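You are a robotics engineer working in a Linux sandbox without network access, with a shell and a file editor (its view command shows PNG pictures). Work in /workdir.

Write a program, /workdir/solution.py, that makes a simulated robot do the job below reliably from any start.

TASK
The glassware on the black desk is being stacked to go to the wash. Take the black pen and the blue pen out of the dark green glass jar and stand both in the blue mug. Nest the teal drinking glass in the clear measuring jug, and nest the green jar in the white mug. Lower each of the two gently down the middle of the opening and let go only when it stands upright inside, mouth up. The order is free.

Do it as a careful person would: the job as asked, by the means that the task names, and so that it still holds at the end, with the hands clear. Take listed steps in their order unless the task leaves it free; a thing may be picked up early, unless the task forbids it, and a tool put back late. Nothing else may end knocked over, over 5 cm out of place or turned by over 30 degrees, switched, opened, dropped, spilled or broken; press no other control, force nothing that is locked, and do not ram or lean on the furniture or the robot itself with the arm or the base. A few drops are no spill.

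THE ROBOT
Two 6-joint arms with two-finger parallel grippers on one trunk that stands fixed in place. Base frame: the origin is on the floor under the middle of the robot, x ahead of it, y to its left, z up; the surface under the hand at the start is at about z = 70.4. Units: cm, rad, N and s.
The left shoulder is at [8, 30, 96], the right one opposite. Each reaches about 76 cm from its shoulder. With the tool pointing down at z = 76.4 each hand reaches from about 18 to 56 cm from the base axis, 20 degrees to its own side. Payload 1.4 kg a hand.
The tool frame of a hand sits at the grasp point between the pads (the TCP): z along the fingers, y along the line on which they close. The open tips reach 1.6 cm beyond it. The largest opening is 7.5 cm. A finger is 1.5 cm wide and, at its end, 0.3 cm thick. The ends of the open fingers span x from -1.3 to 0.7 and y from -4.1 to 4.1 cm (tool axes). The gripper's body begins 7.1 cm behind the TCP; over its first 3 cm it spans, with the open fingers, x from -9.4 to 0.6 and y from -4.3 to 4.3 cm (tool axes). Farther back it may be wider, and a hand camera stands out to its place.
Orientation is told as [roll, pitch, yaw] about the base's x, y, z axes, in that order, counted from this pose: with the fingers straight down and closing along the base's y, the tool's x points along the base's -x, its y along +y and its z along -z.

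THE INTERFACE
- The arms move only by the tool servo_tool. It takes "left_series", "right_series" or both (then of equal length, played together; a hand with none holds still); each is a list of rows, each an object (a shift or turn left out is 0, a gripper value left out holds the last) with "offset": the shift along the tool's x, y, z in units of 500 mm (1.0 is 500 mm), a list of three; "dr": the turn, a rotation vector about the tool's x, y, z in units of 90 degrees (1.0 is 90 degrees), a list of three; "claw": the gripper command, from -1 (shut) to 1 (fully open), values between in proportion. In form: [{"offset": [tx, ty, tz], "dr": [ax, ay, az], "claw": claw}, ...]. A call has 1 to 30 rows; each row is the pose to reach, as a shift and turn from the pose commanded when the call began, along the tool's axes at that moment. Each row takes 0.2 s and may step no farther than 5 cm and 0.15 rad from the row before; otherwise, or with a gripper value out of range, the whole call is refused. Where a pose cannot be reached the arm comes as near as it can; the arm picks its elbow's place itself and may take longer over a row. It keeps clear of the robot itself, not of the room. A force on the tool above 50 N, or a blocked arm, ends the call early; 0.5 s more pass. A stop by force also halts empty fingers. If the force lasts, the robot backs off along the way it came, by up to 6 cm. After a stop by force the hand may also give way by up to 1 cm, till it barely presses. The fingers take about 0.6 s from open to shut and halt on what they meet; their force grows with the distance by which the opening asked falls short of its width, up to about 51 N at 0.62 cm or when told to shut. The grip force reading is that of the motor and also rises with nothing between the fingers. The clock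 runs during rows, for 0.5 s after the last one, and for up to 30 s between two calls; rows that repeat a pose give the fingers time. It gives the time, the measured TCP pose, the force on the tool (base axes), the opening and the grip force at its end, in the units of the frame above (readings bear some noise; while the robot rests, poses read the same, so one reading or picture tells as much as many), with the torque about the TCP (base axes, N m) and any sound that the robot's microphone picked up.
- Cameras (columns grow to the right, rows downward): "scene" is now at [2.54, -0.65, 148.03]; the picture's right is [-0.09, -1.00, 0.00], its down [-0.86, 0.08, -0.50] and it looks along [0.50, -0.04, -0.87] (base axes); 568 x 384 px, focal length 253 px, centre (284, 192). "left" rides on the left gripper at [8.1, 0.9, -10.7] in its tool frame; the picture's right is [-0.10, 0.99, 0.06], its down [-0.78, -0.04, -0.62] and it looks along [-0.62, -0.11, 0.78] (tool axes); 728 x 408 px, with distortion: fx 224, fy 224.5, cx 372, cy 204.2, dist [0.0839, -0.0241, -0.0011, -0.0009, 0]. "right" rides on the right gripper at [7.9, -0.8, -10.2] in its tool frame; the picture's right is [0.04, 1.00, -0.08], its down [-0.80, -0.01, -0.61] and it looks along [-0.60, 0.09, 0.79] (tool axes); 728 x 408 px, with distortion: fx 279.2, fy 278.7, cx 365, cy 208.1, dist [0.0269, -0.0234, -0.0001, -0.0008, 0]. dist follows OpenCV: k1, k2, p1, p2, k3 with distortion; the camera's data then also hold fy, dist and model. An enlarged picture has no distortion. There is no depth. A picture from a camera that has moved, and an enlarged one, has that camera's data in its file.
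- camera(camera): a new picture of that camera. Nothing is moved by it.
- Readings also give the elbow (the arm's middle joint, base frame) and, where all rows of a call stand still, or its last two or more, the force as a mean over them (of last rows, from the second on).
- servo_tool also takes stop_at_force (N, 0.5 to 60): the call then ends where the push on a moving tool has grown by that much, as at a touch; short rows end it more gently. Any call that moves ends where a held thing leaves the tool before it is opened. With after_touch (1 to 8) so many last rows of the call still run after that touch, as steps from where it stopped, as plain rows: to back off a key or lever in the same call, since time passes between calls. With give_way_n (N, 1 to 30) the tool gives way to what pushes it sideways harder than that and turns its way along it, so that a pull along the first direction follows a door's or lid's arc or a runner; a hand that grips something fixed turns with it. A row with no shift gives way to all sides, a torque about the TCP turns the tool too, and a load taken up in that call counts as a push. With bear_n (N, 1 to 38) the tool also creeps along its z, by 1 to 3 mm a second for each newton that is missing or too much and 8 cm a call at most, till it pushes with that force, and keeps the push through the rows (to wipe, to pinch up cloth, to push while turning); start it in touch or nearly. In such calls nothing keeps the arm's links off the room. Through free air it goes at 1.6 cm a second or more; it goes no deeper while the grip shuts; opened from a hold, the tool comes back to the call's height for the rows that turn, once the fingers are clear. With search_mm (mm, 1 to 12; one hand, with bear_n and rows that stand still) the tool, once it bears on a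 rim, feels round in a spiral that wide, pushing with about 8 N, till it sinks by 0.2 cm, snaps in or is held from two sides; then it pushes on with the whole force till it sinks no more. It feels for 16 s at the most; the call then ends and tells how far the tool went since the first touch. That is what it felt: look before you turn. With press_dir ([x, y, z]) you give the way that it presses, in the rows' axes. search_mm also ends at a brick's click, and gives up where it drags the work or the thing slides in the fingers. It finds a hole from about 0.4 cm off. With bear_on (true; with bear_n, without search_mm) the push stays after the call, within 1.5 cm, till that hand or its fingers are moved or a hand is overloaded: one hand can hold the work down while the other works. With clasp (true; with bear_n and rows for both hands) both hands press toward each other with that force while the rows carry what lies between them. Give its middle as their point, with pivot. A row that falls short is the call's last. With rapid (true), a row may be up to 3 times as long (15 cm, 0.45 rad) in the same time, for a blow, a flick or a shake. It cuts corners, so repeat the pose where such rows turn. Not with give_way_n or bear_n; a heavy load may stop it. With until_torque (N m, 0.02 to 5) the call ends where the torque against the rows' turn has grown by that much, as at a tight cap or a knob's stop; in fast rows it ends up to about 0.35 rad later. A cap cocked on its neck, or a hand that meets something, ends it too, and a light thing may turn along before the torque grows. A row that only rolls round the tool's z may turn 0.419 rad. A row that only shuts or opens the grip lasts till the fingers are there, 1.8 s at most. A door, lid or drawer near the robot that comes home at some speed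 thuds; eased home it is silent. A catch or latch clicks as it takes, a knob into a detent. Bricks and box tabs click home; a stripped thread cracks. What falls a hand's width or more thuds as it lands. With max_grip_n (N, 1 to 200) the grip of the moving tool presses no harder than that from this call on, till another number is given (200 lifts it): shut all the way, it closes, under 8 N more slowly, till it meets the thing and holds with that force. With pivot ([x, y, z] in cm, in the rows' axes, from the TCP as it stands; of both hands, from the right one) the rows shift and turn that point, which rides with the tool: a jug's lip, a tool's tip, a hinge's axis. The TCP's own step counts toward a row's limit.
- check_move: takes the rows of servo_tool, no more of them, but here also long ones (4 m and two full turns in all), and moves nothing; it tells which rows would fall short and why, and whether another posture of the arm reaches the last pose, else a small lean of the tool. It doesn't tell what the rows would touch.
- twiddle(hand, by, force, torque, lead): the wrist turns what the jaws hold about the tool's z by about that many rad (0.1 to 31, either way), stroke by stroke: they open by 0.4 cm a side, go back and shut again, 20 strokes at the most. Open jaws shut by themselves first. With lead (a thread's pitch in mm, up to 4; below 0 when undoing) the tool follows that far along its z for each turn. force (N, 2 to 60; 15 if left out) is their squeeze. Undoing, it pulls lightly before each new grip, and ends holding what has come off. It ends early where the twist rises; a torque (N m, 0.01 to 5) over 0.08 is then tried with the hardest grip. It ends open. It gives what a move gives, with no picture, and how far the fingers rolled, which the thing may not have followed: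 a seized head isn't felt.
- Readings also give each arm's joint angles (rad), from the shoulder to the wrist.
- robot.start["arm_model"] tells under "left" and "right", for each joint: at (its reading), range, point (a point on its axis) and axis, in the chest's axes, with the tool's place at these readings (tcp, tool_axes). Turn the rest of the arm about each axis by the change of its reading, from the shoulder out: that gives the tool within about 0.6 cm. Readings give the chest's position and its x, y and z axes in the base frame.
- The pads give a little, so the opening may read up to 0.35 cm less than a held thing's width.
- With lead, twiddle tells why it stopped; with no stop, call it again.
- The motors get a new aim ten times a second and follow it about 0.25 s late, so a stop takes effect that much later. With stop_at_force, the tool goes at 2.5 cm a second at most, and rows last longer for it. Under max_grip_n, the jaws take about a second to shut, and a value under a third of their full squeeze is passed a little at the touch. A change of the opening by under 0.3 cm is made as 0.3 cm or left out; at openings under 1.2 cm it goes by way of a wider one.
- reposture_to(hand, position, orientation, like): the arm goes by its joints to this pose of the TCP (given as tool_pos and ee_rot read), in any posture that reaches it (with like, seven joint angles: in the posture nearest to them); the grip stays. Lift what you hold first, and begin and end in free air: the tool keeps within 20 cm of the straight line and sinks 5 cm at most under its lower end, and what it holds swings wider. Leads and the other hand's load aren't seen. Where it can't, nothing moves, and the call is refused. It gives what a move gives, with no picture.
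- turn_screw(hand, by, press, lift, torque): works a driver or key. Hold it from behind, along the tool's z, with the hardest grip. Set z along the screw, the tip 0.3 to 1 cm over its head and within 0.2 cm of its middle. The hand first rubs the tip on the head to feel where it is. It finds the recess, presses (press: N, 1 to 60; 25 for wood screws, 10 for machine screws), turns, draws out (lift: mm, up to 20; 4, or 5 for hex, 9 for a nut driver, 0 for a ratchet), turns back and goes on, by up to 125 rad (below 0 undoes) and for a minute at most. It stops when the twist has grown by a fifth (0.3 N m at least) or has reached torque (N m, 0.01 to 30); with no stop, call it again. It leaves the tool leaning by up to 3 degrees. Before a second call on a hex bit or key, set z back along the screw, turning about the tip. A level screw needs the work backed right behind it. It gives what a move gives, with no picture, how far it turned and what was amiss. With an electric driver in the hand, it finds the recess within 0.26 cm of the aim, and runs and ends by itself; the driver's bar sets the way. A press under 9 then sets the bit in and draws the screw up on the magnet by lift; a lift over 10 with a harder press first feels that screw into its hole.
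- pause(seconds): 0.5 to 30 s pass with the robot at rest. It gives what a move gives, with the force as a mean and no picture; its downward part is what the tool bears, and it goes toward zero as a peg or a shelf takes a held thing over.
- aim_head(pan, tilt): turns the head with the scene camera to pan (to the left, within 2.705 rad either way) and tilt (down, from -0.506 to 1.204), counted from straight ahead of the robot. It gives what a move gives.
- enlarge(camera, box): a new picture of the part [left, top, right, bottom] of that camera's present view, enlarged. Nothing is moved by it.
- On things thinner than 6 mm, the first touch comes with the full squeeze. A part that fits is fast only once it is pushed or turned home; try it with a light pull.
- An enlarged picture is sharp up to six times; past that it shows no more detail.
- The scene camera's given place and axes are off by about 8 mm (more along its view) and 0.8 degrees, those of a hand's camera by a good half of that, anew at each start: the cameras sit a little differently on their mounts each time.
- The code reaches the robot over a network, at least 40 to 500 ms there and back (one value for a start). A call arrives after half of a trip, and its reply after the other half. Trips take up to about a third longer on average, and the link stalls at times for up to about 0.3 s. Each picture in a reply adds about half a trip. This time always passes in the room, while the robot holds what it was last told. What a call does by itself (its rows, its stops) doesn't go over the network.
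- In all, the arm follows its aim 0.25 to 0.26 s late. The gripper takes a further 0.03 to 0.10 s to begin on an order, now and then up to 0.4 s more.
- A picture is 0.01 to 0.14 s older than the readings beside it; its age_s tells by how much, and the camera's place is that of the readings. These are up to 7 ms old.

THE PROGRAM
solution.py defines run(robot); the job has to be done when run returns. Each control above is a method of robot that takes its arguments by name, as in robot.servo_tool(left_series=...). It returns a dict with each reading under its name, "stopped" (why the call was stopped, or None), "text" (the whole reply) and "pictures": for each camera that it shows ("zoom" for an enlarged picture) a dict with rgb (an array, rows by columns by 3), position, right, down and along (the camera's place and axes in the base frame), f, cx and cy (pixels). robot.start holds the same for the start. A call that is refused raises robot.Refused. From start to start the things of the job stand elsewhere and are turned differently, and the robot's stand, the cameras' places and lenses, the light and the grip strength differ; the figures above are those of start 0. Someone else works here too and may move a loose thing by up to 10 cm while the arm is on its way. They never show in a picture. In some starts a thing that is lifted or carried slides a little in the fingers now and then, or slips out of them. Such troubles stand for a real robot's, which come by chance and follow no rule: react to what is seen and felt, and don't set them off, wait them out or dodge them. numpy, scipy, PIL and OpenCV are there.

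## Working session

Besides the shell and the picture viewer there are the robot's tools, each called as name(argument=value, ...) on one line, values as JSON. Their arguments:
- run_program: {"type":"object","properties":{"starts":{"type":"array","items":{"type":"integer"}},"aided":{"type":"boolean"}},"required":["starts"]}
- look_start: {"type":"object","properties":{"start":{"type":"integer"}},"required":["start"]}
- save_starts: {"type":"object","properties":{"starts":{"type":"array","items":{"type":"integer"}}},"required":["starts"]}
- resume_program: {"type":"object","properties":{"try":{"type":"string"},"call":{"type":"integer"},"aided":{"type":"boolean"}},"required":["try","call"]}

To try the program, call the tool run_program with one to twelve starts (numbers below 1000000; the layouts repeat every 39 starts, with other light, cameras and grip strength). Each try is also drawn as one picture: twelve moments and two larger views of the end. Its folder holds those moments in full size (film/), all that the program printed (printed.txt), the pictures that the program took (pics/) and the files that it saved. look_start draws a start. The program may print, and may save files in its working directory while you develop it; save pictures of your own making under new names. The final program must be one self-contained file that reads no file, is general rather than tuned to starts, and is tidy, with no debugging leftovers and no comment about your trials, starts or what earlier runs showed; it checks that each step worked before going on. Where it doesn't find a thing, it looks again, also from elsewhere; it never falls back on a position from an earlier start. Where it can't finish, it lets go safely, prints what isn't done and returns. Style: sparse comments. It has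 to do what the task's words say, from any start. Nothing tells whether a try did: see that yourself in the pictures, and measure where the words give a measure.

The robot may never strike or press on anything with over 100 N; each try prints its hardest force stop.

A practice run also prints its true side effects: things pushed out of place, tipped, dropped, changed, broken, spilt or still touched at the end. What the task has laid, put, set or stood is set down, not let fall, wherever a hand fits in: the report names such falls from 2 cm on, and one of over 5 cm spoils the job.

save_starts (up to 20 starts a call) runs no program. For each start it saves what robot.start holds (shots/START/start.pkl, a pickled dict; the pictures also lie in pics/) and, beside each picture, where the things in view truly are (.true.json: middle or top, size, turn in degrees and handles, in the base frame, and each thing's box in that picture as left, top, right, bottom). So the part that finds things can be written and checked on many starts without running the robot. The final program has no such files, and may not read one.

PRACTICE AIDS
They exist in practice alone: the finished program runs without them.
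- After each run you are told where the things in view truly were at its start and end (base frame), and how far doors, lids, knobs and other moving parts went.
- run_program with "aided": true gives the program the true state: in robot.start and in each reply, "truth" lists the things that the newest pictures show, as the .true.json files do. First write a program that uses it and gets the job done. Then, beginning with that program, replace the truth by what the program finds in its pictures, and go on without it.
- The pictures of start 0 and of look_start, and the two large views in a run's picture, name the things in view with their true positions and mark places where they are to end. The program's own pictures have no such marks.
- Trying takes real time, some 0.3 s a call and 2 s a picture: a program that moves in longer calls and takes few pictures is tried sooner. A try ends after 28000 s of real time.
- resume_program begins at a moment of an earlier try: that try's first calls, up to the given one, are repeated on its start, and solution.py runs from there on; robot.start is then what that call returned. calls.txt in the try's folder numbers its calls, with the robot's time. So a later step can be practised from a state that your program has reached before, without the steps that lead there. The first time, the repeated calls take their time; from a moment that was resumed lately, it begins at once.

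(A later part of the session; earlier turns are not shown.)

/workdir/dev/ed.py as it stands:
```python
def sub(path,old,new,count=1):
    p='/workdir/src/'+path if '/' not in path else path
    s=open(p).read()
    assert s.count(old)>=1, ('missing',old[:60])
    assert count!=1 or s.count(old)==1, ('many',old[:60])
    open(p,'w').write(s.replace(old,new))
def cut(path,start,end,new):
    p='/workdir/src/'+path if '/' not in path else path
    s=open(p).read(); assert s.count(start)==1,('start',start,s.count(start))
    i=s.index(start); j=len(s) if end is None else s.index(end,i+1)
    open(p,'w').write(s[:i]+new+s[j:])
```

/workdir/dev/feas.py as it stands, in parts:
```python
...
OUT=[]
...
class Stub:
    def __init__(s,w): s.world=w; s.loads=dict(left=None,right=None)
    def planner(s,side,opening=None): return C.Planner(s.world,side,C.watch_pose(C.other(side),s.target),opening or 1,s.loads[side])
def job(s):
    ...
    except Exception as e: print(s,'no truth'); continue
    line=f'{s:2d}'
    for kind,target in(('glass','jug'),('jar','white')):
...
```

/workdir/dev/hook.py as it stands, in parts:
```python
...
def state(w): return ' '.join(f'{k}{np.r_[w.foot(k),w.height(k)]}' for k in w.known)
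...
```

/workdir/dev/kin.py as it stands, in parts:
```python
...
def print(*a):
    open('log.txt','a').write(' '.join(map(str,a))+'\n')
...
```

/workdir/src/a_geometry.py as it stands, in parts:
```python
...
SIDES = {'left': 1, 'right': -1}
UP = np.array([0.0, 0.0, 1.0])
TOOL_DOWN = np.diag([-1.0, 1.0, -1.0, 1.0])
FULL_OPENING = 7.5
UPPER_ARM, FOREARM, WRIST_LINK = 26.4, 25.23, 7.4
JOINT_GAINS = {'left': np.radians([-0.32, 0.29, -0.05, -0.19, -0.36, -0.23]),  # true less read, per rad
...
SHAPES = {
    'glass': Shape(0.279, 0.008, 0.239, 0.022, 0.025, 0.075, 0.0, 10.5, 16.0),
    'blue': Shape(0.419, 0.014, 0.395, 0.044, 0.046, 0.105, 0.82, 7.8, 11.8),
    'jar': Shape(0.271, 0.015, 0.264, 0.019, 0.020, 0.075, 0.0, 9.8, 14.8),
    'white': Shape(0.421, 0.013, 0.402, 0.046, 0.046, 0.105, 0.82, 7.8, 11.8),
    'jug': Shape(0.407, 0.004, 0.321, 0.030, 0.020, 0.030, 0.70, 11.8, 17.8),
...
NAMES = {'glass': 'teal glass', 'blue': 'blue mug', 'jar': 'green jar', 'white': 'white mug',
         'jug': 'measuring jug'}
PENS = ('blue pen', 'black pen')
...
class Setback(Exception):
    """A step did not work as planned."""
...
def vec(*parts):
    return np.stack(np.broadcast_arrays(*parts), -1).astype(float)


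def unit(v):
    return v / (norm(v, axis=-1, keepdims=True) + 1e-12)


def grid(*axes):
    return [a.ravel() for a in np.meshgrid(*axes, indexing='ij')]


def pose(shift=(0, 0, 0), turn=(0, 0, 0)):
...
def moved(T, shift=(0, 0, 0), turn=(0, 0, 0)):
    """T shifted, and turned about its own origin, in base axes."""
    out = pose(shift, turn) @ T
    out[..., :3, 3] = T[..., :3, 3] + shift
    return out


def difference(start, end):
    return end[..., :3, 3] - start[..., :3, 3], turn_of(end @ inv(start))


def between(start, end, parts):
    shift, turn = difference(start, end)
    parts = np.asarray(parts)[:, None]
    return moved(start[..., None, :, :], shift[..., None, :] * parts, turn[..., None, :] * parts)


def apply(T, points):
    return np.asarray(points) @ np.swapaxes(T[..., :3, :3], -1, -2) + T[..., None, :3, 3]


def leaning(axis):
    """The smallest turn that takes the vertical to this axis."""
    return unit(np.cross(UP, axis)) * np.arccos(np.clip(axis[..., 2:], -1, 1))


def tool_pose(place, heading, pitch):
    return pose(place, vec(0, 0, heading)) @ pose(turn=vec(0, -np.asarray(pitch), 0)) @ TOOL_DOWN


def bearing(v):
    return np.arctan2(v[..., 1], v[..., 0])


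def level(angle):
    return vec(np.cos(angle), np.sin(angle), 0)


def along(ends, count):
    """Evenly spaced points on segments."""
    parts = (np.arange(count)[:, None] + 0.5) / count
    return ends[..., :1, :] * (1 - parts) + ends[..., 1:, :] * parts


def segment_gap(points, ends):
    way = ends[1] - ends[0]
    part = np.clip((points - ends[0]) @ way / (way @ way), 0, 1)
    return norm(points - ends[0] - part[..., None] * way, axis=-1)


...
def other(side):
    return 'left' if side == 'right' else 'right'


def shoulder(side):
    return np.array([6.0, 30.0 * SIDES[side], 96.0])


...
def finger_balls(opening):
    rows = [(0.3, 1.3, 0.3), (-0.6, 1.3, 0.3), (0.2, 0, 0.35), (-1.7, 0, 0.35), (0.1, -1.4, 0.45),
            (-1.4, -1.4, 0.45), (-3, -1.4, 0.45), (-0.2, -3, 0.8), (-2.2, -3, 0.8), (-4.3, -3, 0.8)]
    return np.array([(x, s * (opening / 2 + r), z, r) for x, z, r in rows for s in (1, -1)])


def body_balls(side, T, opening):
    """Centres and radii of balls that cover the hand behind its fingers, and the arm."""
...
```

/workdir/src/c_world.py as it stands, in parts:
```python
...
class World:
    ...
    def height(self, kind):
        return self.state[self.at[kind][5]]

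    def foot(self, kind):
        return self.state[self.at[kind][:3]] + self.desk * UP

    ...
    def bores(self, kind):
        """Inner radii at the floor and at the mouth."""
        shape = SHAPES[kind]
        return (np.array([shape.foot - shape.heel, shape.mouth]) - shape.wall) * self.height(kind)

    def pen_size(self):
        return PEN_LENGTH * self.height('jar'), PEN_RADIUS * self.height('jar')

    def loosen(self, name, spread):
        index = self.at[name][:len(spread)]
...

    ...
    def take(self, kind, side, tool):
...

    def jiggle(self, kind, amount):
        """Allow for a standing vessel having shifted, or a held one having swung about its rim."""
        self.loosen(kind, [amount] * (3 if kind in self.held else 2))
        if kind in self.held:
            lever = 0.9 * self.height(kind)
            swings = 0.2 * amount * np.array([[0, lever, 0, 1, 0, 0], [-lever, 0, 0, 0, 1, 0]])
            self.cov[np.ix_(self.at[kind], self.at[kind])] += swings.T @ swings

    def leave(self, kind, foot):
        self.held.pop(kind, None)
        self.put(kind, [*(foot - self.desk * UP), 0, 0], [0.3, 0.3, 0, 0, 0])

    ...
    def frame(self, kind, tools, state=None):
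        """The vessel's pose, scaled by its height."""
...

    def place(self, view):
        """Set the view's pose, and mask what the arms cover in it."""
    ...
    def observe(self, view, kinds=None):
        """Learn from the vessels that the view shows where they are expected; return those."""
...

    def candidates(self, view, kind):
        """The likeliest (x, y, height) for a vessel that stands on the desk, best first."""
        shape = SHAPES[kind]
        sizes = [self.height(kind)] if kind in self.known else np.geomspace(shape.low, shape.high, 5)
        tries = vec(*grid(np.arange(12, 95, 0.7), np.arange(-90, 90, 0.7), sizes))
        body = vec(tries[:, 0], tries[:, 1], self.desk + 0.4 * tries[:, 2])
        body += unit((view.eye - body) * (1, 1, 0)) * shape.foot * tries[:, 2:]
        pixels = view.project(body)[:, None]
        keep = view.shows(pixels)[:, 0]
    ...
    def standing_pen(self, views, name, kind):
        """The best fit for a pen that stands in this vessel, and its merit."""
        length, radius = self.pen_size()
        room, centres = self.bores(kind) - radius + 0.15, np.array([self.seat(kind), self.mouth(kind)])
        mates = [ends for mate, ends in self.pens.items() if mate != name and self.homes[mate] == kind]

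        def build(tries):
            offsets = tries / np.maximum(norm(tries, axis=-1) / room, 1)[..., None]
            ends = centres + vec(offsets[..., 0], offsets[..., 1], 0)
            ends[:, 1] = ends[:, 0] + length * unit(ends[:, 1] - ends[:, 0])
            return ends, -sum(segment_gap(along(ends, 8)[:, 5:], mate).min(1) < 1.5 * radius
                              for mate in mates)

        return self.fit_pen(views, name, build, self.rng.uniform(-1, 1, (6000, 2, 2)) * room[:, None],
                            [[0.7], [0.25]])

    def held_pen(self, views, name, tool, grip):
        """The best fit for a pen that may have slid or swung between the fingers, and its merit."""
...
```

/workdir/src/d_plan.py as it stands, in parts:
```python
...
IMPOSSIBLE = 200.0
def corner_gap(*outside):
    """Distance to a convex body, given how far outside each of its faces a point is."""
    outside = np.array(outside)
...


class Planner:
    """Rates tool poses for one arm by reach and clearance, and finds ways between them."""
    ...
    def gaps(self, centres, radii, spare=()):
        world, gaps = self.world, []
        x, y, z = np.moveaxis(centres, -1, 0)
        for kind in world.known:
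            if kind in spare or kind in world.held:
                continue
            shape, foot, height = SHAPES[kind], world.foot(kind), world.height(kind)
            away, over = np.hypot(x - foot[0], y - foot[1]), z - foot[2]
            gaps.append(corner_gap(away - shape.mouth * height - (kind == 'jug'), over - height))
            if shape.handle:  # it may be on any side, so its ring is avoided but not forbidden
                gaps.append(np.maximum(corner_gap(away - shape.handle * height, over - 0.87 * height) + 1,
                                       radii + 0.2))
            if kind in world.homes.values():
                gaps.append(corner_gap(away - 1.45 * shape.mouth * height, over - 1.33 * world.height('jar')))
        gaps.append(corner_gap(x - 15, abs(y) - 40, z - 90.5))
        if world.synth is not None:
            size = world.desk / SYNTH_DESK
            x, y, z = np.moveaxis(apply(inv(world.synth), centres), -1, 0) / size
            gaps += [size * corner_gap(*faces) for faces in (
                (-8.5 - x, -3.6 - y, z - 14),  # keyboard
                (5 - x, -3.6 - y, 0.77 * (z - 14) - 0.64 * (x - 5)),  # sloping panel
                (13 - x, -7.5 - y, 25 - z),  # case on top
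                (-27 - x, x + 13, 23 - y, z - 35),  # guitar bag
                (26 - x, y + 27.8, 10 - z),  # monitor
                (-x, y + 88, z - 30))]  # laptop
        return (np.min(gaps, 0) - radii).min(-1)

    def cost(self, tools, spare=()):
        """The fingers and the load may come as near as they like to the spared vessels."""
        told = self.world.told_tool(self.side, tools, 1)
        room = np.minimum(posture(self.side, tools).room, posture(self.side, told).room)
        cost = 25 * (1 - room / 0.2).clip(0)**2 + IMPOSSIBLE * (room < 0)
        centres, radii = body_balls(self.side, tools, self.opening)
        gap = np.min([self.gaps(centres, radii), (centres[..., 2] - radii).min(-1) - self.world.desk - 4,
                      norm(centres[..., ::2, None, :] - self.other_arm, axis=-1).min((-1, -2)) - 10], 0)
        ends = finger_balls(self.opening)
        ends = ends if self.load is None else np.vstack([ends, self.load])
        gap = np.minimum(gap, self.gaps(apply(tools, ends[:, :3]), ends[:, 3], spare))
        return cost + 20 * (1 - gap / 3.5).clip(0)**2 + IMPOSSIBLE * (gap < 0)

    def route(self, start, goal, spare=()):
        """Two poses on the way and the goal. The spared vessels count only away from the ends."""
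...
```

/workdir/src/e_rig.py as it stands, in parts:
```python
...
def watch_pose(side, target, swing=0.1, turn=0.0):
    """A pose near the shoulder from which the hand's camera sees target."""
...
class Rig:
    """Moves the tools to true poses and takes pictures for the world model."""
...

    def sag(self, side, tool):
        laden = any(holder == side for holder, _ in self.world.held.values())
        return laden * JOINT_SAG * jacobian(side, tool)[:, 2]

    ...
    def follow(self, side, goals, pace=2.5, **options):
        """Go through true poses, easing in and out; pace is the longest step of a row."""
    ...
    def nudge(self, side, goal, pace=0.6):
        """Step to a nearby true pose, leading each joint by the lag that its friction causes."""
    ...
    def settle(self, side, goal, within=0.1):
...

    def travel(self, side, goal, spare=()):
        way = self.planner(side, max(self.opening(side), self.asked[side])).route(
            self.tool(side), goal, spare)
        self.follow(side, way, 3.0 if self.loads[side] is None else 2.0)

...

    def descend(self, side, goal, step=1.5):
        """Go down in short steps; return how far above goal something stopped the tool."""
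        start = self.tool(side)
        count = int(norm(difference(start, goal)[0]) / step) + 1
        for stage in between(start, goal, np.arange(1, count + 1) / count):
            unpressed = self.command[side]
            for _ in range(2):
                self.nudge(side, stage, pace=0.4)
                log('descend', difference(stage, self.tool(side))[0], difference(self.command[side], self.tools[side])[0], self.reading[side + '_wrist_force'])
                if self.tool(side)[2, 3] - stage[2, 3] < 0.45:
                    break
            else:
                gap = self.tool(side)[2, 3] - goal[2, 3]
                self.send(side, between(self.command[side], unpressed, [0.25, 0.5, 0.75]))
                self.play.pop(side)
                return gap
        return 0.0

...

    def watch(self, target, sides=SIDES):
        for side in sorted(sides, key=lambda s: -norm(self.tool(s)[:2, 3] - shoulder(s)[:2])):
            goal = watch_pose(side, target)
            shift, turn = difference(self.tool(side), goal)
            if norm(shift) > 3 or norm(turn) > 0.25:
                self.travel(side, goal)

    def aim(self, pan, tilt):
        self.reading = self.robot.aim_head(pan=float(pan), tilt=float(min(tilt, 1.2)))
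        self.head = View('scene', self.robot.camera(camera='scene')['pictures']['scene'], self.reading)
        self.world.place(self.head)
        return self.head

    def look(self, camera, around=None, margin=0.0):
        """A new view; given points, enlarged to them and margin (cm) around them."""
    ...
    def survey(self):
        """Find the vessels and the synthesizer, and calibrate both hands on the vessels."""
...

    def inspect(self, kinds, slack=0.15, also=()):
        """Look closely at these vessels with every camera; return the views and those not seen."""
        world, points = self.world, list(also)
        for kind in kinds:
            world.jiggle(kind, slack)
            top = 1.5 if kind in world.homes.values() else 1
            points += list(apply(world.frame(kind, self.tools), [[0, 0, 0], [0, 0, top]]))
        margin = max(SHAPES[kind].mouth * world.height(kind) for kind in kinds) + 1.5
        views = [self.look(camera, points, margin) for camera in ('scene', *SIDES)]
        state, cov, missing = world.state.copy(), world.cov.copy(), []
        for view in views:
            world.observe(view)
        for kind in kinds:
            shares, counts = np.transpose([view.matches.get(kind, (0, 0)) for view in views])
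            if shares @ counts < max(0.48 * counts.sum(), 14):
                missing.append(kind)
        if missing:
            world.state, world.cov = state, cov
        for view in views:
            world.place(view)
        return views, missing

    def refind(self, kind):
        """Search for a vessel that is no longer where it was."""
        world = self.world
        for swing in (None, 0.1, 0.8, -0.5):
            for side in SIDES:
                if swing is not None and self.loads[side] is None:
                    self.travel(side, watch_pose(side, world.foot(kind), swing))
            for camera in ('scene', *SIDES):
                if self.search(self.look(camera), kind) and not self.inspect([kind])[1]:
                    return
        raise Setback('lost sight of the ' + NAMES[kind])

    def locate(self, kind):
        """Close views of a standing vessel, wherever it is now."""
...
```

```bash
cd /workdir && cp -r src /tmp/src_old && cat > src/g_job.py <<'EOF'
# --------------------------------------------------------------------------------------- job

NESTS = {'glass': 'jug', 'jar': 'white'}
WALL_OPENING, PEN_OPENING = 4.0, 2.5
PEN_GRIP = np.array([-0.15, 0, 0.85])  # where a pen crosses the fingers, in the tool's frame


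def wall_grips(kind, height, pitches, walls):
    """Tool poses, in the vessel's frame, that pinch its left or right wall at the rim."""
    shape = SHAPES[kind]
    outer, inner = shape.mouth * height, (shape.mouth - shape.wall) * height
    depths = np.arange(2.5, 0.2, -0.05)[:, None]
    backs = depths * np.tan(pitches)
    fronts = 1.3 * np.cos(pitches) + ((depths - 1.3 * np.sin(pitches)) * np.tan(0.75 - pitches)).clip(0)
    # The inner finger spans a chord of the rim; squeezed on a long one, the vessel would swing.
    deepest = (backs + fronts < 1.2 * inner).argmax(0), np.arange(len(pitches))
    back, front, depth = backs[deepest], fronts[deepest], depths[deepest[0], 0]
    middle = (outer + np.sqrt(inner**2 - (back + front)**2 / 4)) / 2
    return (pose(vec(0, walls * middle, height), vec(-walls * (shape.mouth - shape.foot), 0, 0))
            @ tool_pose(vec((back - front) / 2, 0, -depth), 0, pitches) @ pose((-0.5, 0, -1.6)))


def vessel_balls(kind, frame):
    """Balls that cover a vessel, given its scaled pose."""
    radius = SHAPES[kind].mouth * norm(frame[:3, 2])
    return np.c_[apply(frame, vec(0, 0, [0.15, 0.5, 0.85])), np.full(3, radius)]


def pen_clearance(tools, opening, pens, radius):
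    """Cost of the fingers coming near these pens."""
    balls = finger_balls(opening)
    gaps = [(segment_gap(apply(tools, balls[:, :3]), pen) - balls[:, 3]).min(-1) - radius for pen in pens]
    return sum(25 * (1 - gap / 0.7).clip(0)**2 for gap in gaps)


def best_heading(planner, foot, grips, rise, spare):
    """For each grip on a vessel that stands at foot, the best tool pose and its cost."""
    turns = np.arange(-1.32, 1.33, 0.11)
    tools = pose(foot, vec(0, 0, bearing(foot - shoulder(planner.side)) + turns))[:, None] @ grips
    cost = planner.cost(tools, spare) + planner.cost(moved(tools, rise * UP), spare) + 3 * turns[:, None]**2
    return tools[cost.argmin(0), np.arange(len(grips))], cost.min(0)


class Job:
    def __init__(self, robot):
        self.rig = Rig(robot)
        self.world = self.rig.world
        self.troubles = (Setback, robot.Refused)
        self.origins, self.nested = {}, set()

    # Vessels

    def vessel_grasp(self, kind):
        """The best hand and tool pose to take a vessel for its nest, after their cost."""
        world, target, options = self.world, NESTS[kind], []
        pitches, walls = grid(np.arange(0.1, 1.41, 0.05), (1, -1))
        grips = wall_grips(kind, world.height(kind), pitches, walls)
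        for side in SIDES:
            planner = self.rig.planner(side, WALL_OPENING, laden=False)
            tools, cost = best_heading(planner, world.foot(kind), grips, 4, [kind])
            cost += 25 * (pitches - 0.4)**2 + 150 * (pitches - 0.95).clip(0)**2 + best_heading(
                planner, world.seat(target), grips, world.height(target) + 2, [kind, target])[1]
            options.append((cost.min(), side, tools[cost.argmin()]))
            log('plan', kind, side, cost.min().round(1), pitches[cost.argmin()].round(2), walls[cost.argmin()])
        return min(options, key=lambda option: option[0])

    def pick_vessel(self, kind):
        rig, world = self.rig, self.world
        rig.watch((world.middle(kind) + world.middle(NESTS[kind])) / 2)
        rig.locate(NESTS[kind])
        rig.locate(kind)
        (cost, side, tool), foot = self.vessel_grasp(kind), world.foot(kind)
        if cost > IMPOSSIBLE:
            raise Setback('the %s is out of reach' % NAMES[kind])
        rig.asked[side] = WALL_OPENING
        rig.travel(side, moved(tool, 4 * UP), [kind])
        rig.settle(side, moved(tool, 4 * UP), 0.3)
        if rig.inspect([kind], 0.3)[1] or norm(world.foot(kind) - foot) > 1.5:
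            raise Setback('the %s has been moved' % NAMES[kind])
        tool = moved(tool, world.foot(kind) - foot)
        rig.settle(side, moved(tool, 3.3 * UP), 0.15)
        if rig.descend(side, tool) > 0.7:
            raise Setback('the fingers met the rim of the ' + NAMES[kind])
        rig.settle(side, tool)
        rig.grip(side, 0, max_grip_n=8)
        rig.grip(side, 0)
        rig.grip(side, 0, max_grip_n=200)
        if not EMPTY < rig.opening(side) < 1.5:
            raise Setback('the fingers missed the ' + NAMES[kind])
        self.origins[kind] = world.foot(kind)
        world.take(kind, side, rig.tool(side))
        rig.loads[side] = vessel_balls(kind, inv(rig.tool(side)) @ world.frame(kind, rig.tools))
        rig.rise(side, 3.5)

    def track(self, kind, slack, *others):
        """Update a held vessel's pose; return those of the other vessels that are not seen."""
        rig, world = self.rig, self.world
        side = world.held[kind][0]
        if rig.opening(side) < EMPTY:
            raise Setback('the %s slipped out' % NAMES[kind])
        missing = rig.inspect([kind, *others], slack)[1]
        if kind in missing:
            raise Setback('lost sight of the %s in the hand' % NAMES[kind])
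        rig.loads[side] = vessel_balls(kind, inv(rig.tool(side)) @ world.frame(kind, rig.tools))
        log('held', kind, world.vessel(kind, rig.tools)[:3, 3] - world.seat(NESTS[kind]), np.degrees(leaning(world.vessel(kind, rig.tools)[:3, 2])), world.state[world.at[kind]], rig.opening(side))
        return missing

    def upright_at(self, kind, foot):
        """The tool pose that holds the vessel upright there."""
        vessel = self.world.vessel(kind, self.rig.tools)
        return (pose(foot) @ inv(pose(vessel[:3, 3], leaning(vessel[:3, 2])))
                @ self.rig.tool(self.world.held[kind][0]))

    def offset(self, kind):
        """A held vessel's distance from its nest's axis, its height over the floor, and its tilt."""
        vessel = self.world.vessel(kind, self.rig.tools)
        way = vessel[:3, 3] - self.world.seat(NESTS[kind])
        return norm(way[:2]), way[2], norm(leaning(vessel[:3, 2]))

    def carry(self, kind, foot, rise, spare=()):
        side, tool = self.world.held[kind][0], self.upright_at(kind, foot)
        grip = inv(pose(foot, (0, 0, bearing(tool[:3, 1]) - np.pi / 2))) @ tool
        tool = best_heading(self.rig.planner(side), foot, grip[None], rise, spare)[0][0]
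        self.rig.travel(side, moved(tool, rise * UP), spare)

    def set_down(self, kind, floor):
        """Let go of a vessel that rests at this height."""
        rig, world = self.rig, self.world
        side, (x, y, _) = world.held[kind][0], world.vessel(kind, rig.tools)[:3, 3]
        rig.release(side, rig.opening(side) + 1.1)
        world.leave(kind, vec(x, y, floor))
        rig.rise(side, 6.5)

    def lower_vessel(self, kind):
        rig, world, target = self.rig, self.world, NESTS[kind]
        side, depth = world.held[kind][0], (world.mouth(target) - world.seat(target))[2]

        def at(rise):
            return self.upright_at(kind, world.seat(target) + rise * UP)

        def check(slack):
            if self.track(kind, slack, target):
                raise Setback('the %s has been moved' % NAMES[target])
            return self.offset(kind)

        self.track(kind, 0.3)
        rig.locate(target)
        self.carry(kind, world.seat(target), depth + 3, [target])
        rig.watch(world.mouth(target))
        check(0.3)
        for _ in range(5):
            rig.settle(side, at(depth + 0.8))
            aside, _, tilt = check(0.1)
            if aside < 0.13 and tilt < 0.02:
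                break
        for rise, step in ((depth - 1.5, 0.8), (depth / 2, 1.5), (1.0, 1.5), (-0.7, 0.5)):
            rig.descend(side, at(rise), step)
            aside, above, tilt = check(0.1)
            if aside > 1 or above > max(rise, 0) + 0.9 or tilt > 0.09:
                raise Setback('the %s caught in the %s' % (NAMES[kind], NAMES[target]))
        self.set_down(kind, world.seat(target)[2])

    def nest(self, kind):
        rig, world, target = self.rig, self.world, NESTS[kind]
        if kind not in world.held and not world.within(kind, target):
            self.pick_vessel(kind)
        if kind in world.held:
            self.lower_vessel(kind)
        rig.watch(world.middle(target))
        rig.locate(target)
        if rig.inspect([kind, target])[1]:
            rig.refind(kind)
            raise Setback('the %s is not in the %s' % (NAMES[kind], NAMES[target]))

    # Pens

    def find_pens(self, views, kind):
        """Fit the pens that should stand in this vessel."""
        world = self.world
        names = [name for name in PENS if world.homes[name] == kind]
        for name in names:
            world.pens.pop(name, None)
        for name in names:
            world.pens[name], merit = world.standing_pen(views, name, kind)

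    def pen_grasp(self, side, name):
        """The best tool poses to take a standing pen and to end its pull, after their cost."""
        world, planner = self.world, self.rig.planner(side, PEN_OPENING)
        kind, (foot, top) = world.homes[name], world.pens[name]
        axis, mouth = unit(top - foot), world.mouth(kind)
        turns, pitches, downs, tips = grid(np.arange(-1.2, 1.21, 0.12), np.arange(0.2, 1.5, 0.08),
                                           (1.1, 1.5, 1.9), (0, 0.13, 0.26))
        headings = bearing(top - shoulder(side)) + turns
        tools = (pose(top - downs[:, None] * axis, leaning(axis)) @ tool_pose((0, 0, 0), headings, pitches)
                 @ pose(-PEN_GRIP))
        crossing = foot + axis * (mouth[2] - foot[2]) / axis[2]
        outs = (pose((crossing + mouth) / 2 + 2 * UP, tips[:, None] * level(headings - np.pi / 2))
                @ pose(-foot) @ tools)
        balls = finger_balls(PEN_OPENING)
        centres = apply(tools, balls[:, :3]) - mouth
        rim = (np.hypot(norm(centres[..., :2], axis=-1) - world.bores(kind)[1], centres[..., 2].clip(0))
               - balls[:, 3]).min(-1)
        cost = (planner.cost(np.array([tools, moved(tools, 4.5 * axis), outs]), [kind]).sum(0)
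                + 3 * turns**2 + 20 * tips + 10 * (pitches - 0.5)**2 + 10 * (1.9 - downs)
                + 25 * (1 - rim / 0.8).clip(0)**2
                + sum(pen_clearance(tools, opening, world.mates(name, kind), world.pen_size()[1])
                      for opening in (0.5, PEN_OPENING)))
        best = cost.argmin()
        log('plan', name, side, cost[best].round(1), np.array([turns[best], pitches[best], downs[best], tips[best], rim[best]]))
        return cost[best], tools[best], outs[best]

    def pick_pen(self, names):
        rig, world = self.rig, self.world
        (cost, tool, out), side, name = min(
            ((self.pen_grasp(side, name), side, name) for side in SIDES for name in names),
            key=lambda option: option[0][0])
        if cost > IMPOSSIBLE:
            raise Setback('the %s is out of reach' % name)
        kind, planned = world.homes[name], world.pens[name]
        lift = 4.5 * unit(planned[1] - planned[0])
        rig.asked[side] = PEN_OPENING
        rig.travel(side, moved(tool, lift), [kind])
        rig.settle(side, moved(tool, lift), 0.3)
        views, missing = rig.inspect([kind], 0.3)
        if missing:
            raise Setback('the %s has been moved' % NAMES[kind])
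        self.find_pens(views, kind)
        shift = world.pens[name][1] - planned[1]
        if norm(shift) > 1:
            raise Setback('the %s has moved' % name)
        tool, out = moved(tool, shift), moved(out, shift)
        rig.settle(side, moved(tool, lift))
        if rig.descend(side, tool) > 0.7:
            raise Setback('the fingers met something over the ' + name)
        rig.settle(side, tool)
        rig.grip(side, 0, max_grip_n=25)
        rig.grip(side, 0)
        if not 0.35 < rig.opening(side) < 1.45:
            raise Setback('the fingers missed the ' + name)
        self.pen_grip = apply(inv(rig.tool(side)), world.pens.pop(name)) * (1, 0, 1)
        world.homes[name], rig.loads[side] = side, np.c_[along(self.pen_grip, 8), np.ones(8)]
        for stage in between(tool, out, (0.2, 0.45, 0.7, 1)):
            rig.nudge(side, stage, pace=1.0)

    def pen_stand(self, side, name):
        """The best tool pose that stands the held pen in the mug, leaning out of the way to the jar."""
        world, planner, grip = self.world, self.rig.planner(side, PEN_OPENING), self.pen_grip
        seat, (length, radius), mates = world.seat('blue'), world.pen_size(), world.mates(name, 'blue')
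        turns, ways = grid(np.arange(-1.2, 1.21, 0.12), np.arange(16) * np.pi / 8)
        down = grip[0] - grip[1]
        tools = (pose(seat + 0.8 * level(ways), 0.17 * level(ways + np.pi / 2))
                 @ tool_pose((0, 0, 0), bearing(seat - shoulder(side)) + turns, np.arctan2(down[0], down[2]))
                 @ pose(-grip[0]))
        cost = (planner.cost(np.array([tools, moved(tools, world.mouth('blue') - seat + 3 * UP)]),
                             ['blue']).sum(0) + 3 * turns**2 + pen_clearance(tools, PEN_OPENING, mates, radius))
        pens = apply(tools, along(grip, 12))
        for mate in mates:
            swept = np.concatenate([pens + rise * UP for rise in (0, 3, 6, 9, 12)], 1)
            cost += 40 * (1 - segment_gap(swept, mate).min(1) / 2).clip(0)**2
        centres, radii = body_balls(*self.vessel_grasp('jar')[1:], WALL_OPENING)
        resting = pens[:, 7:] + 1.5 * level(ways)[:, None]
        cost += 30 * (1 - (norm(resting[:, :, None] - centres, axis=-1) - radii).min((1, 2)) / 5).clip(0)**2
        log('stand', cost.min().round(1), turns[cost.argmin()].round(2), ways[cost.argmin()].round(2))
        return tools[cost.argmin()]

    def stand_pen(self, name):
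        rig, world, side = self.rig, self.world, self.world.homes[name]
        self.find_pens(rig.locate('blue'), 'blue')
        seat, tool = world.seat('blue'), self.pen_stand(side, name)
        rise = world.mouth('blue') - seat + 3 * UP
        rig.travel(side, moved(tool, rise), ['blue'])
        rig.watch(world.mouth('blue'))
        views, missing = rig.inspect(['blue'], 0.3, apply(rig.tool(side), self.pen_grip))
        if missing:
            raise Setback('the blue mug has been moved')
        ends, merit = world.held_pen(views, name, rig.tool(side), self.pen_grip)
        log('held pen', merit, (apply(inv(rig.tool(side)), ends) - self.pen_grip).ravel(), rig.opening(side))
        tool = moved(tool, world.seat('blue') - seat)
        rig.settle(side, moved(tool, rise), 0.2)
        if rig.descend(side, moved(tool, 0.8 * UP), 2.5) > 2:
            raise Setback('the %s met something on its way down' % name)
        rig.descend(side, moved(tool, -0.2 * UP), 0.6)
        rig.release(side, PEN_OPENING)
        world.homes[name], world.pens[name] = 'blue', apply(tool, self.pen_grip)
        rig.nudge(side, moved(rig.tool(side), 5 * unit(np.diff(world.pens[name], axis=0)[0])))
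        rig.watch(world.mouth('blue'))
        self.find_pens(rig.locate('blue'), 'blue')

    def move_pen(self):
        rig, world = self.rig, self.world
        if not any(home in SIDES for home in world.homes.values()) and 'jar' in world.homes.values():
            rig.watch(world.mouth('jar'))
            self.find_pens(rig.locate('jar'), 'jar')
            self.pick_pen([name for name in PENS if world.homes[name] == 'jar'])
        for name in PENS:
            if world.homes[name] in SIDES:
                self.stand_pen(name)

    # The whole

    def recover(self):
        """Note what has left the fingers, and lift the hands clear."""
        rig, world = self.rig, self.world
        for side in SIDES:
            if rig.asked[side] == 0:
                rig.grip(side, 0)
                if rig.loads[side] is None or rig.opening(side) < EMPTY:
                    rig.release(side, rig.opening(side) + 1.5)
                    for kind in list(world.held):
                        world.leave(kind, vec(*world.vessel(kind, rig.tools)[:2, 3], world.desk))
                    world.homes = {name: 'jar' if home == side else home for name, home in world.homes.items()}
            rig.back_off(side)

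    def attempt(self, step, *things):
        for count in range(5):
            try:
                if count:
                    self.recover()
                step(*things)
                return True
            except self.troubles as trouble:
                print(trouble)
        return False


def run(robot):
    job = Job(robot)
    job.rig.survey()
    if job.attempt(job.nest, 'glass') and job.attempt(job.move_pen) and job.attempt(job.move_pen):
        job.attempt(job.nest, 'jar')
EOF
cd dev && python3 - <<'EOF'
from ed import *
sub('a_geometry.py',"FULL_OPENING = 7.5\n","FULL_OPENING, EMPTY = 7.5, 0.08\n")
sub('c_world.py','''    def pen_size(self):''','''    def within(self, kind, target):
        return kind != target and norm((self.foot(kind) - self.foot(target))[:2]) < 4

    def mates(self, name, kind):
        """The ends of the other pens in this vessel."""
        return [ends for mate, ends in self.pens.items() if mate != name and self.homes[mate] == kind]

    def pen_size(self):''')
sub('c_world.py','''        mates = [ends for mate, ends in self.pens.items() if mate != name and self.homes[mate] == kind]

        def build''','''
        def build''')
sub('c_world.py',"for mate in mates)","for mate in self.mates(name, kind))")
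cut('c_world.py','    def jiggle(','    def leave(','''    def jiggle(self, kind, shift, swing):
        """Allow for a vessel having shifted and, if it is held, swung about its rim."""
        self.loosen(kind, [shift] * (3 if kind in self.held else 2))
        if kind in self.held:
            lever = 0.9 * self.height(kind)
            swings = swing * np.array([[0, lever, 0, 1, 0, 0], [-lever, 0, 0, 0, 1, 0]])
            self.cov[np.ix_(self.at[kind], self.at[kind])] += swings.T @ swings

''')
sub('d_plan.py','''                gaps.append(corner_gap(away - 1.45 * shape.mouth * height, over - 1.33 * world.height('jar')))
''','''                pens = corner_gap(away - 1.45 * shape.mouth * height, over - 1.33 * world.height('jar'))
                gaps.append(np.maximum(pens, radii + (1.5 if kind == 'blue' else -9)))
''')
sub('d_plan.py','''        gap = np.minimum(gap, self.gaps(apply(tools, ends[:, :3]), ends[:, 3], spare))
''','''        tips = apply(tools, ends[:, :3])
        gap = np.minimum(gap, self.gaps(tips, ends[:, 3], spare))
        for pen in self.world.mates(None, 'blue'):
            clear = (segment_gap(centres, pen) - radii).min(-1)
            if 'blue' not in spare:
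                clear = np.minimum(clear, (segment_gap(tips, pen) - ends[:, 3]).min(-1))
            cost = cost + 20 * (1 - clear / 3).clip(0, 2)**2
''')
cut('e_rig.py','    def planner(','    def sag(','''    def planner(self, side, opening=None, laden=True):
        opening = opening or max(self.opening(side), self.asked[side])
        return Planner(self.world, side, self.tool(other(side)), opening, self.loads[side] if laden else None)

''')
cut('e_rig.py','        way = self.planner(side, max(','        self.follow(side, way','''        way = self.planner(side).route(self.tool(side), goal, spare)
''')
sub('e_rig.py','''    def descend(self''','''    def release(self, side, opening):
        self.loads[side] = None
        self.grip(side, opening)

    def descend(self''')
cut('e_rig.py','    def watch(self','    def aim(','''    def back_off(self, side):
        lifts = np.arange(0, 17, 2.0)
        lift = lifts[(self.planner(side).cost(moved(self.tool(side), lifts[:, None] * UP)) + lifts).argmin()]
        if lift:
            self.rise(side, lift)

    def watch(self, target):
        """Draw the empty hands back to where their cameras see target."""
        for side in sorted(SIDES, key=lambda s: -norm(self.tool(s)[:2, 3] - shoulder(s)[:2])):
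            goal = watch_pose(side, target)
            shift, turn = difference(self.tool(side), goal)
            if self.loads[side] is None and (norm(shift) > 3 or norm(turn) > 0.25):
                self.travel(side, goal)

''')
cut('e_rig.py','    def inspect(self','    def refind(','''    def inspect(self, kinds, slack=0.15, also=()):
        """Look closely at these vessels with every camera; return the views and those not seen."""
        world, points = self.world, list(also)
        for kind in kinds:
            top = 1.7 if kind in world.homes.values() else 1
            points += list(apply(world.frame(kind, self.tools), [[0, 0, 0], [0, 0, top]]))
        margin = max(SHAPES[kind].mouth * world.height(kind) for kind in kinds) + 1.5
        hands = sorted(SIDES, key=lambda side: -norm(self.tool(side)[:3, 3] - points[-1]))
        views = [self.look(camera, points, margin) for camera in ('scene', *hands)]
        return views, world.confirm(views, kinds, slack)

''')
sub('c_world.py','''    def candidates(self''','''    def confirm(self, views, kinds, slack):
        """Learn from these views, allowing for more change if need be; return the vessels not seen."""
        before, fits = (self.state, self.cov, self.last_tools), []
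        for extra in (0, 0.5, 1):
            self.state, self.cov, self.last_tools = before[0].copy(), before[1].copy(), before[2]
            for kind in kinds:
                self.jiggle(kind, slack + 0.7 * extra, 0.2 * (slack + extra))
            for view in views:
                if view.camera in SIDES:
                    self.loosen((view.camera, 'rest'), 3 * extra * self.RESIDUAL)
                self.observe(view)
            shares, counts = np.transpose([[view.matches.get(kind, (0, 0)) for kind in kinds] for view in views])
            hits = (shares * counts).sum(1)
            missing = [kind for kind, hit, count in zip(kinds, hits, counts.sum(1)) if hit < max(0.48 * count, 14)]
            fits.append((hits.sum() / (counts.sum() + 1) - len(missing) - 0.06 * extra, missing, self.state, self.cov))
            log('confirm', kinds, extra, fits[-1][:2]) if extra or (shares[counts >= 16] < 0.55).any() else 0
            if not missing and (shares[counts >= 16] >= 0.55).all():
                break
        _, missing, *fitted = max(fits, key=lambda fit: fit[0])
        self.state, self.cov = before[:2] if missing else fitted
        for view in views:
            self.place(view)
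        return missing

    def candidates(self''')
sub('/workdir/dev/feas.py',"def planner(s,side,opening=None): return C.Planner(s.world,side,C.watch_pose(C.other(side),s.target),opening or 1,s.loads[side])","def planner(s,side,opening=None,laden=True): return C.Planner(s.world,side,C.watch_pose(C.other(side),s.target),opening or 1,s.loads[side] if laden else None)")
cut('/workdir/dev/feas.py',"    line=f'{s:2d}'",None,'''    line=f'{s:2d}'; t=time.time()
    def ves(kind):
        OUT.clear(); j.rig.target=w.middle(C.NESTS[kind]); c,side,tool=j.vessel_grasp(kind)
        return ' | %s %s %3.0f p%.2f'%(kind,side[0],c,[o[4] for o in OUT if o[2]==side][0])
    line+=ves('glass')
    L,r=w.pen_size(); f=w.seat('jar'); w.pens={'blue pen':np.array([f,f+L*C.UP])+(0.5,1.3,0),'black pen':np.array([f,f+L*C.UP])-(0.5,1.3,0)}
    for name in C.PENS:
        j.rig.target=w.mouth('jar'); OUT.clear()
        (c,tool,out),side=min(((j.pen_grasp(side,name),side) for side in C.SIDES),key=lambda o:o[0][0])
        line+=f' | pen {side[0]} {c:3.0f} p{[o[4] for o in OUT if o[2]==side][0][1]:.2f}'
        j.pen_grip=C.apply(C.inv(tool),w.pens.pop(name)); w.homes[name]=side; T=j.pen_stand(side,name); w.homes[name]='blue'; w.pens[name]=C.apply(T,j.pen_grip); w.pens[name][1]+=1.2*C.level(OUT[-1][3])
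        line+=' put %3.0f w%.1f'%(OUT[-1][1],OUT[-1][3])
    print(line+ves('jar'))
''')
EOF
cd .. && sh build.sh && cd dev && python3 feas.py | grep -v truth
```

```text
 0 | glass r   2 p0.35 | pen l  52 p1.16 put   0 w4.7 | pen l  17 p1.08 put   6 w2.8 | jar l  12 p1.00
 1 | glass l   4 p0.45 | pen l  80 p1.32 put   0 w1.6 | pen l  16 p1.32 put   7 w4.7 | jar l  23 p1.10
 2 | glass r   2 p0.35 | pen l   4 p0.60 put   0 w2.4 | pen l   4 p0.68 put   2 w0.0 | jar l   5 p0.40
 3 | glass r   2 p0.35 | pen l 105 p1.08 put   0 w0.0 | pen l  21 p1.00 put   5 w2.4 | jar l  11 p0.60
 4 | glass r   5 p0.55 | pen l  23 p1.08 put   0 w0.0 | pen r  13 p1.08 put   4 w3.5 | jar l  16 p1.05
 5 | glass r   2 p0.35 | pen l  12 p0.76 put   0 w0.0 | pen l   9 p0.76 put   4 w2.8 | jar l   8 p0.55
 6 | glass r   7 p0.65 | pen l  42 p1.32 put   0 w5.5 | pen l  50 p1.32 put   4 w2.4 | jar l  54 p1.30
 7 | glass r   3 p0.45 | pen l  47 p1.08 put   0 w0.0 | pen l  18 p1.00 put   5 w2.8 | jar l  15 p1.00
 8 | glass r   8 p0.60 | pen l  23 p1.48 put   6 w0.4 | pen r  15 p1.40 put  10 w2.4 | jar r  34 p1.20
10 | glass r   3 p0.50 | pen l  56 p1.24 put   0 w4.3 | pen l  31 p1.16 put  10 w2.8 | jar l  38 p1.10
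12 | glass r   2 p0.35 | pen l  37 p0.76 put   0 w1.2 | pen l   5 p0.60 put   2 w5.1 | jar l   3 p0.55
13 | glass r   2 p0.35 | pen l  55 p1.00 put   0 w3.9 | pen l   8 p0.76 put   9 w2.4 | jar l   8 p0.60
14 | glass r   2 p0.35 | pen l  39 p1.24 put   0 w0.0 | pen l  17 p1.08 put   3 w2.8 | jar l  19 p1.10
15 | glass r   2 p0.35 | pen l  65 p1.00 put   1 w2.0 | pen r  11 p1.24 put  18 w0.4 | jar l  10 p0.60
16 | glass l  11 p0.70 | pen l  62 p0.84 put   0 w0.0 | pen l  17 p0.84 put   4 w3.5 | jar l   2 p0.45
18 | glass r   3 p0.50 | pen l  13 p0.84 put   0 w2.4 | pen l   9 p0.84 put   3 w5.9 | jar l   8 p0.80
22 | glass r   2 p0.35 | pen l  11 p0.76 put   0 w2.0 | pen l  24 p1.00 put   7 w5.1 | jar l  11 p0.60
23 | glass r   2 p0.35 | pen l  17 p0.84 put   0 w3.9 | pen l  19 p0.92 put  10 w0.0 | jar l  14 p0.50
24 | glass r   2 p0.35 | pen l  18 p0.92 put   0 w1.6 | pen l  13 p0.84 put   5 w5.1 | jar l  20 p0.90
25 | glass r   3 p0.45 | pen l  22 p0.92 put   0 w4.7 | pen l  19 p0.92 put   6 w2.8 | jar l  21 p0.90
26 | glass l   2 p0.40 | pen l  40 p1.00 put   1 w4.7 | pen l  33 p1.08 put  10 w1.2 | jar l  14 p0.35
27 | glass r   4 p0.50 | pen l  29 p1.16 put   0 w0.0 | pen l  25 p1.16 put   7 w2.4 | jar l  22 p1.10
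28 | glass r   2 p0.35 | pen r 102 p1.24 put   0 w5.9 | pen r  13 p1.08 put   7 w3.1 | jar l  14 p0.55
29 | glass r   2 p0.35 | pen l  25 p1.08 put   0 w4.3 | pen r  22 p1.08 put  12 w2.0 | jar l  28 p1.05
31 | glass r   2 p0.35 | pen l  12 p0.84 put   0 w1.6 | pen l  11 p0.84 put   4 w5.5 | jar l   7 p0.75
32 | glass r   3 p0.45 | pen l  29 p1.08 put   0 w0.0 | pen l  24 p1.08 put   5 w2.4 | jar l  25 p1.05
33 | glass r   2 p0.35 | pen l  21 p1.00 put   0 w5.1 | pen l  23 p1.00 put   4 w2.4 | jar l  21 p0.95
34 | glass r   3 p0.45 | pen l  42 p1.00 put   0 w4.7 | pen r  20 p1.40 put   9 w2.8 | jar l  22 p0.95
35 | glass l   2 p0.35 | pen l   6 p0.36 put   0 w0.0 | pen l   1 p0.44 put   2 w3.1 | jar l   3 p0.30
36 | glass r   5 p0.55 | pen l  33 p1.24 put   0 w5.1 | pen l  55 p1.24 put   4 w2.4 | jar l  48 p1.25
37 | glass r   3 p0.40 | pen l  35 p1.16 put   0 w0.0 | pen l  19 p1.08 put   6 w2.8 | jar l  21 p1.10
38 | glass r   2 p0.35 | pen l  29 p1.00 put   0 w4.7 | pen l  20 p1.00 put  13 w3.1 | jar l  27 p0.95
```

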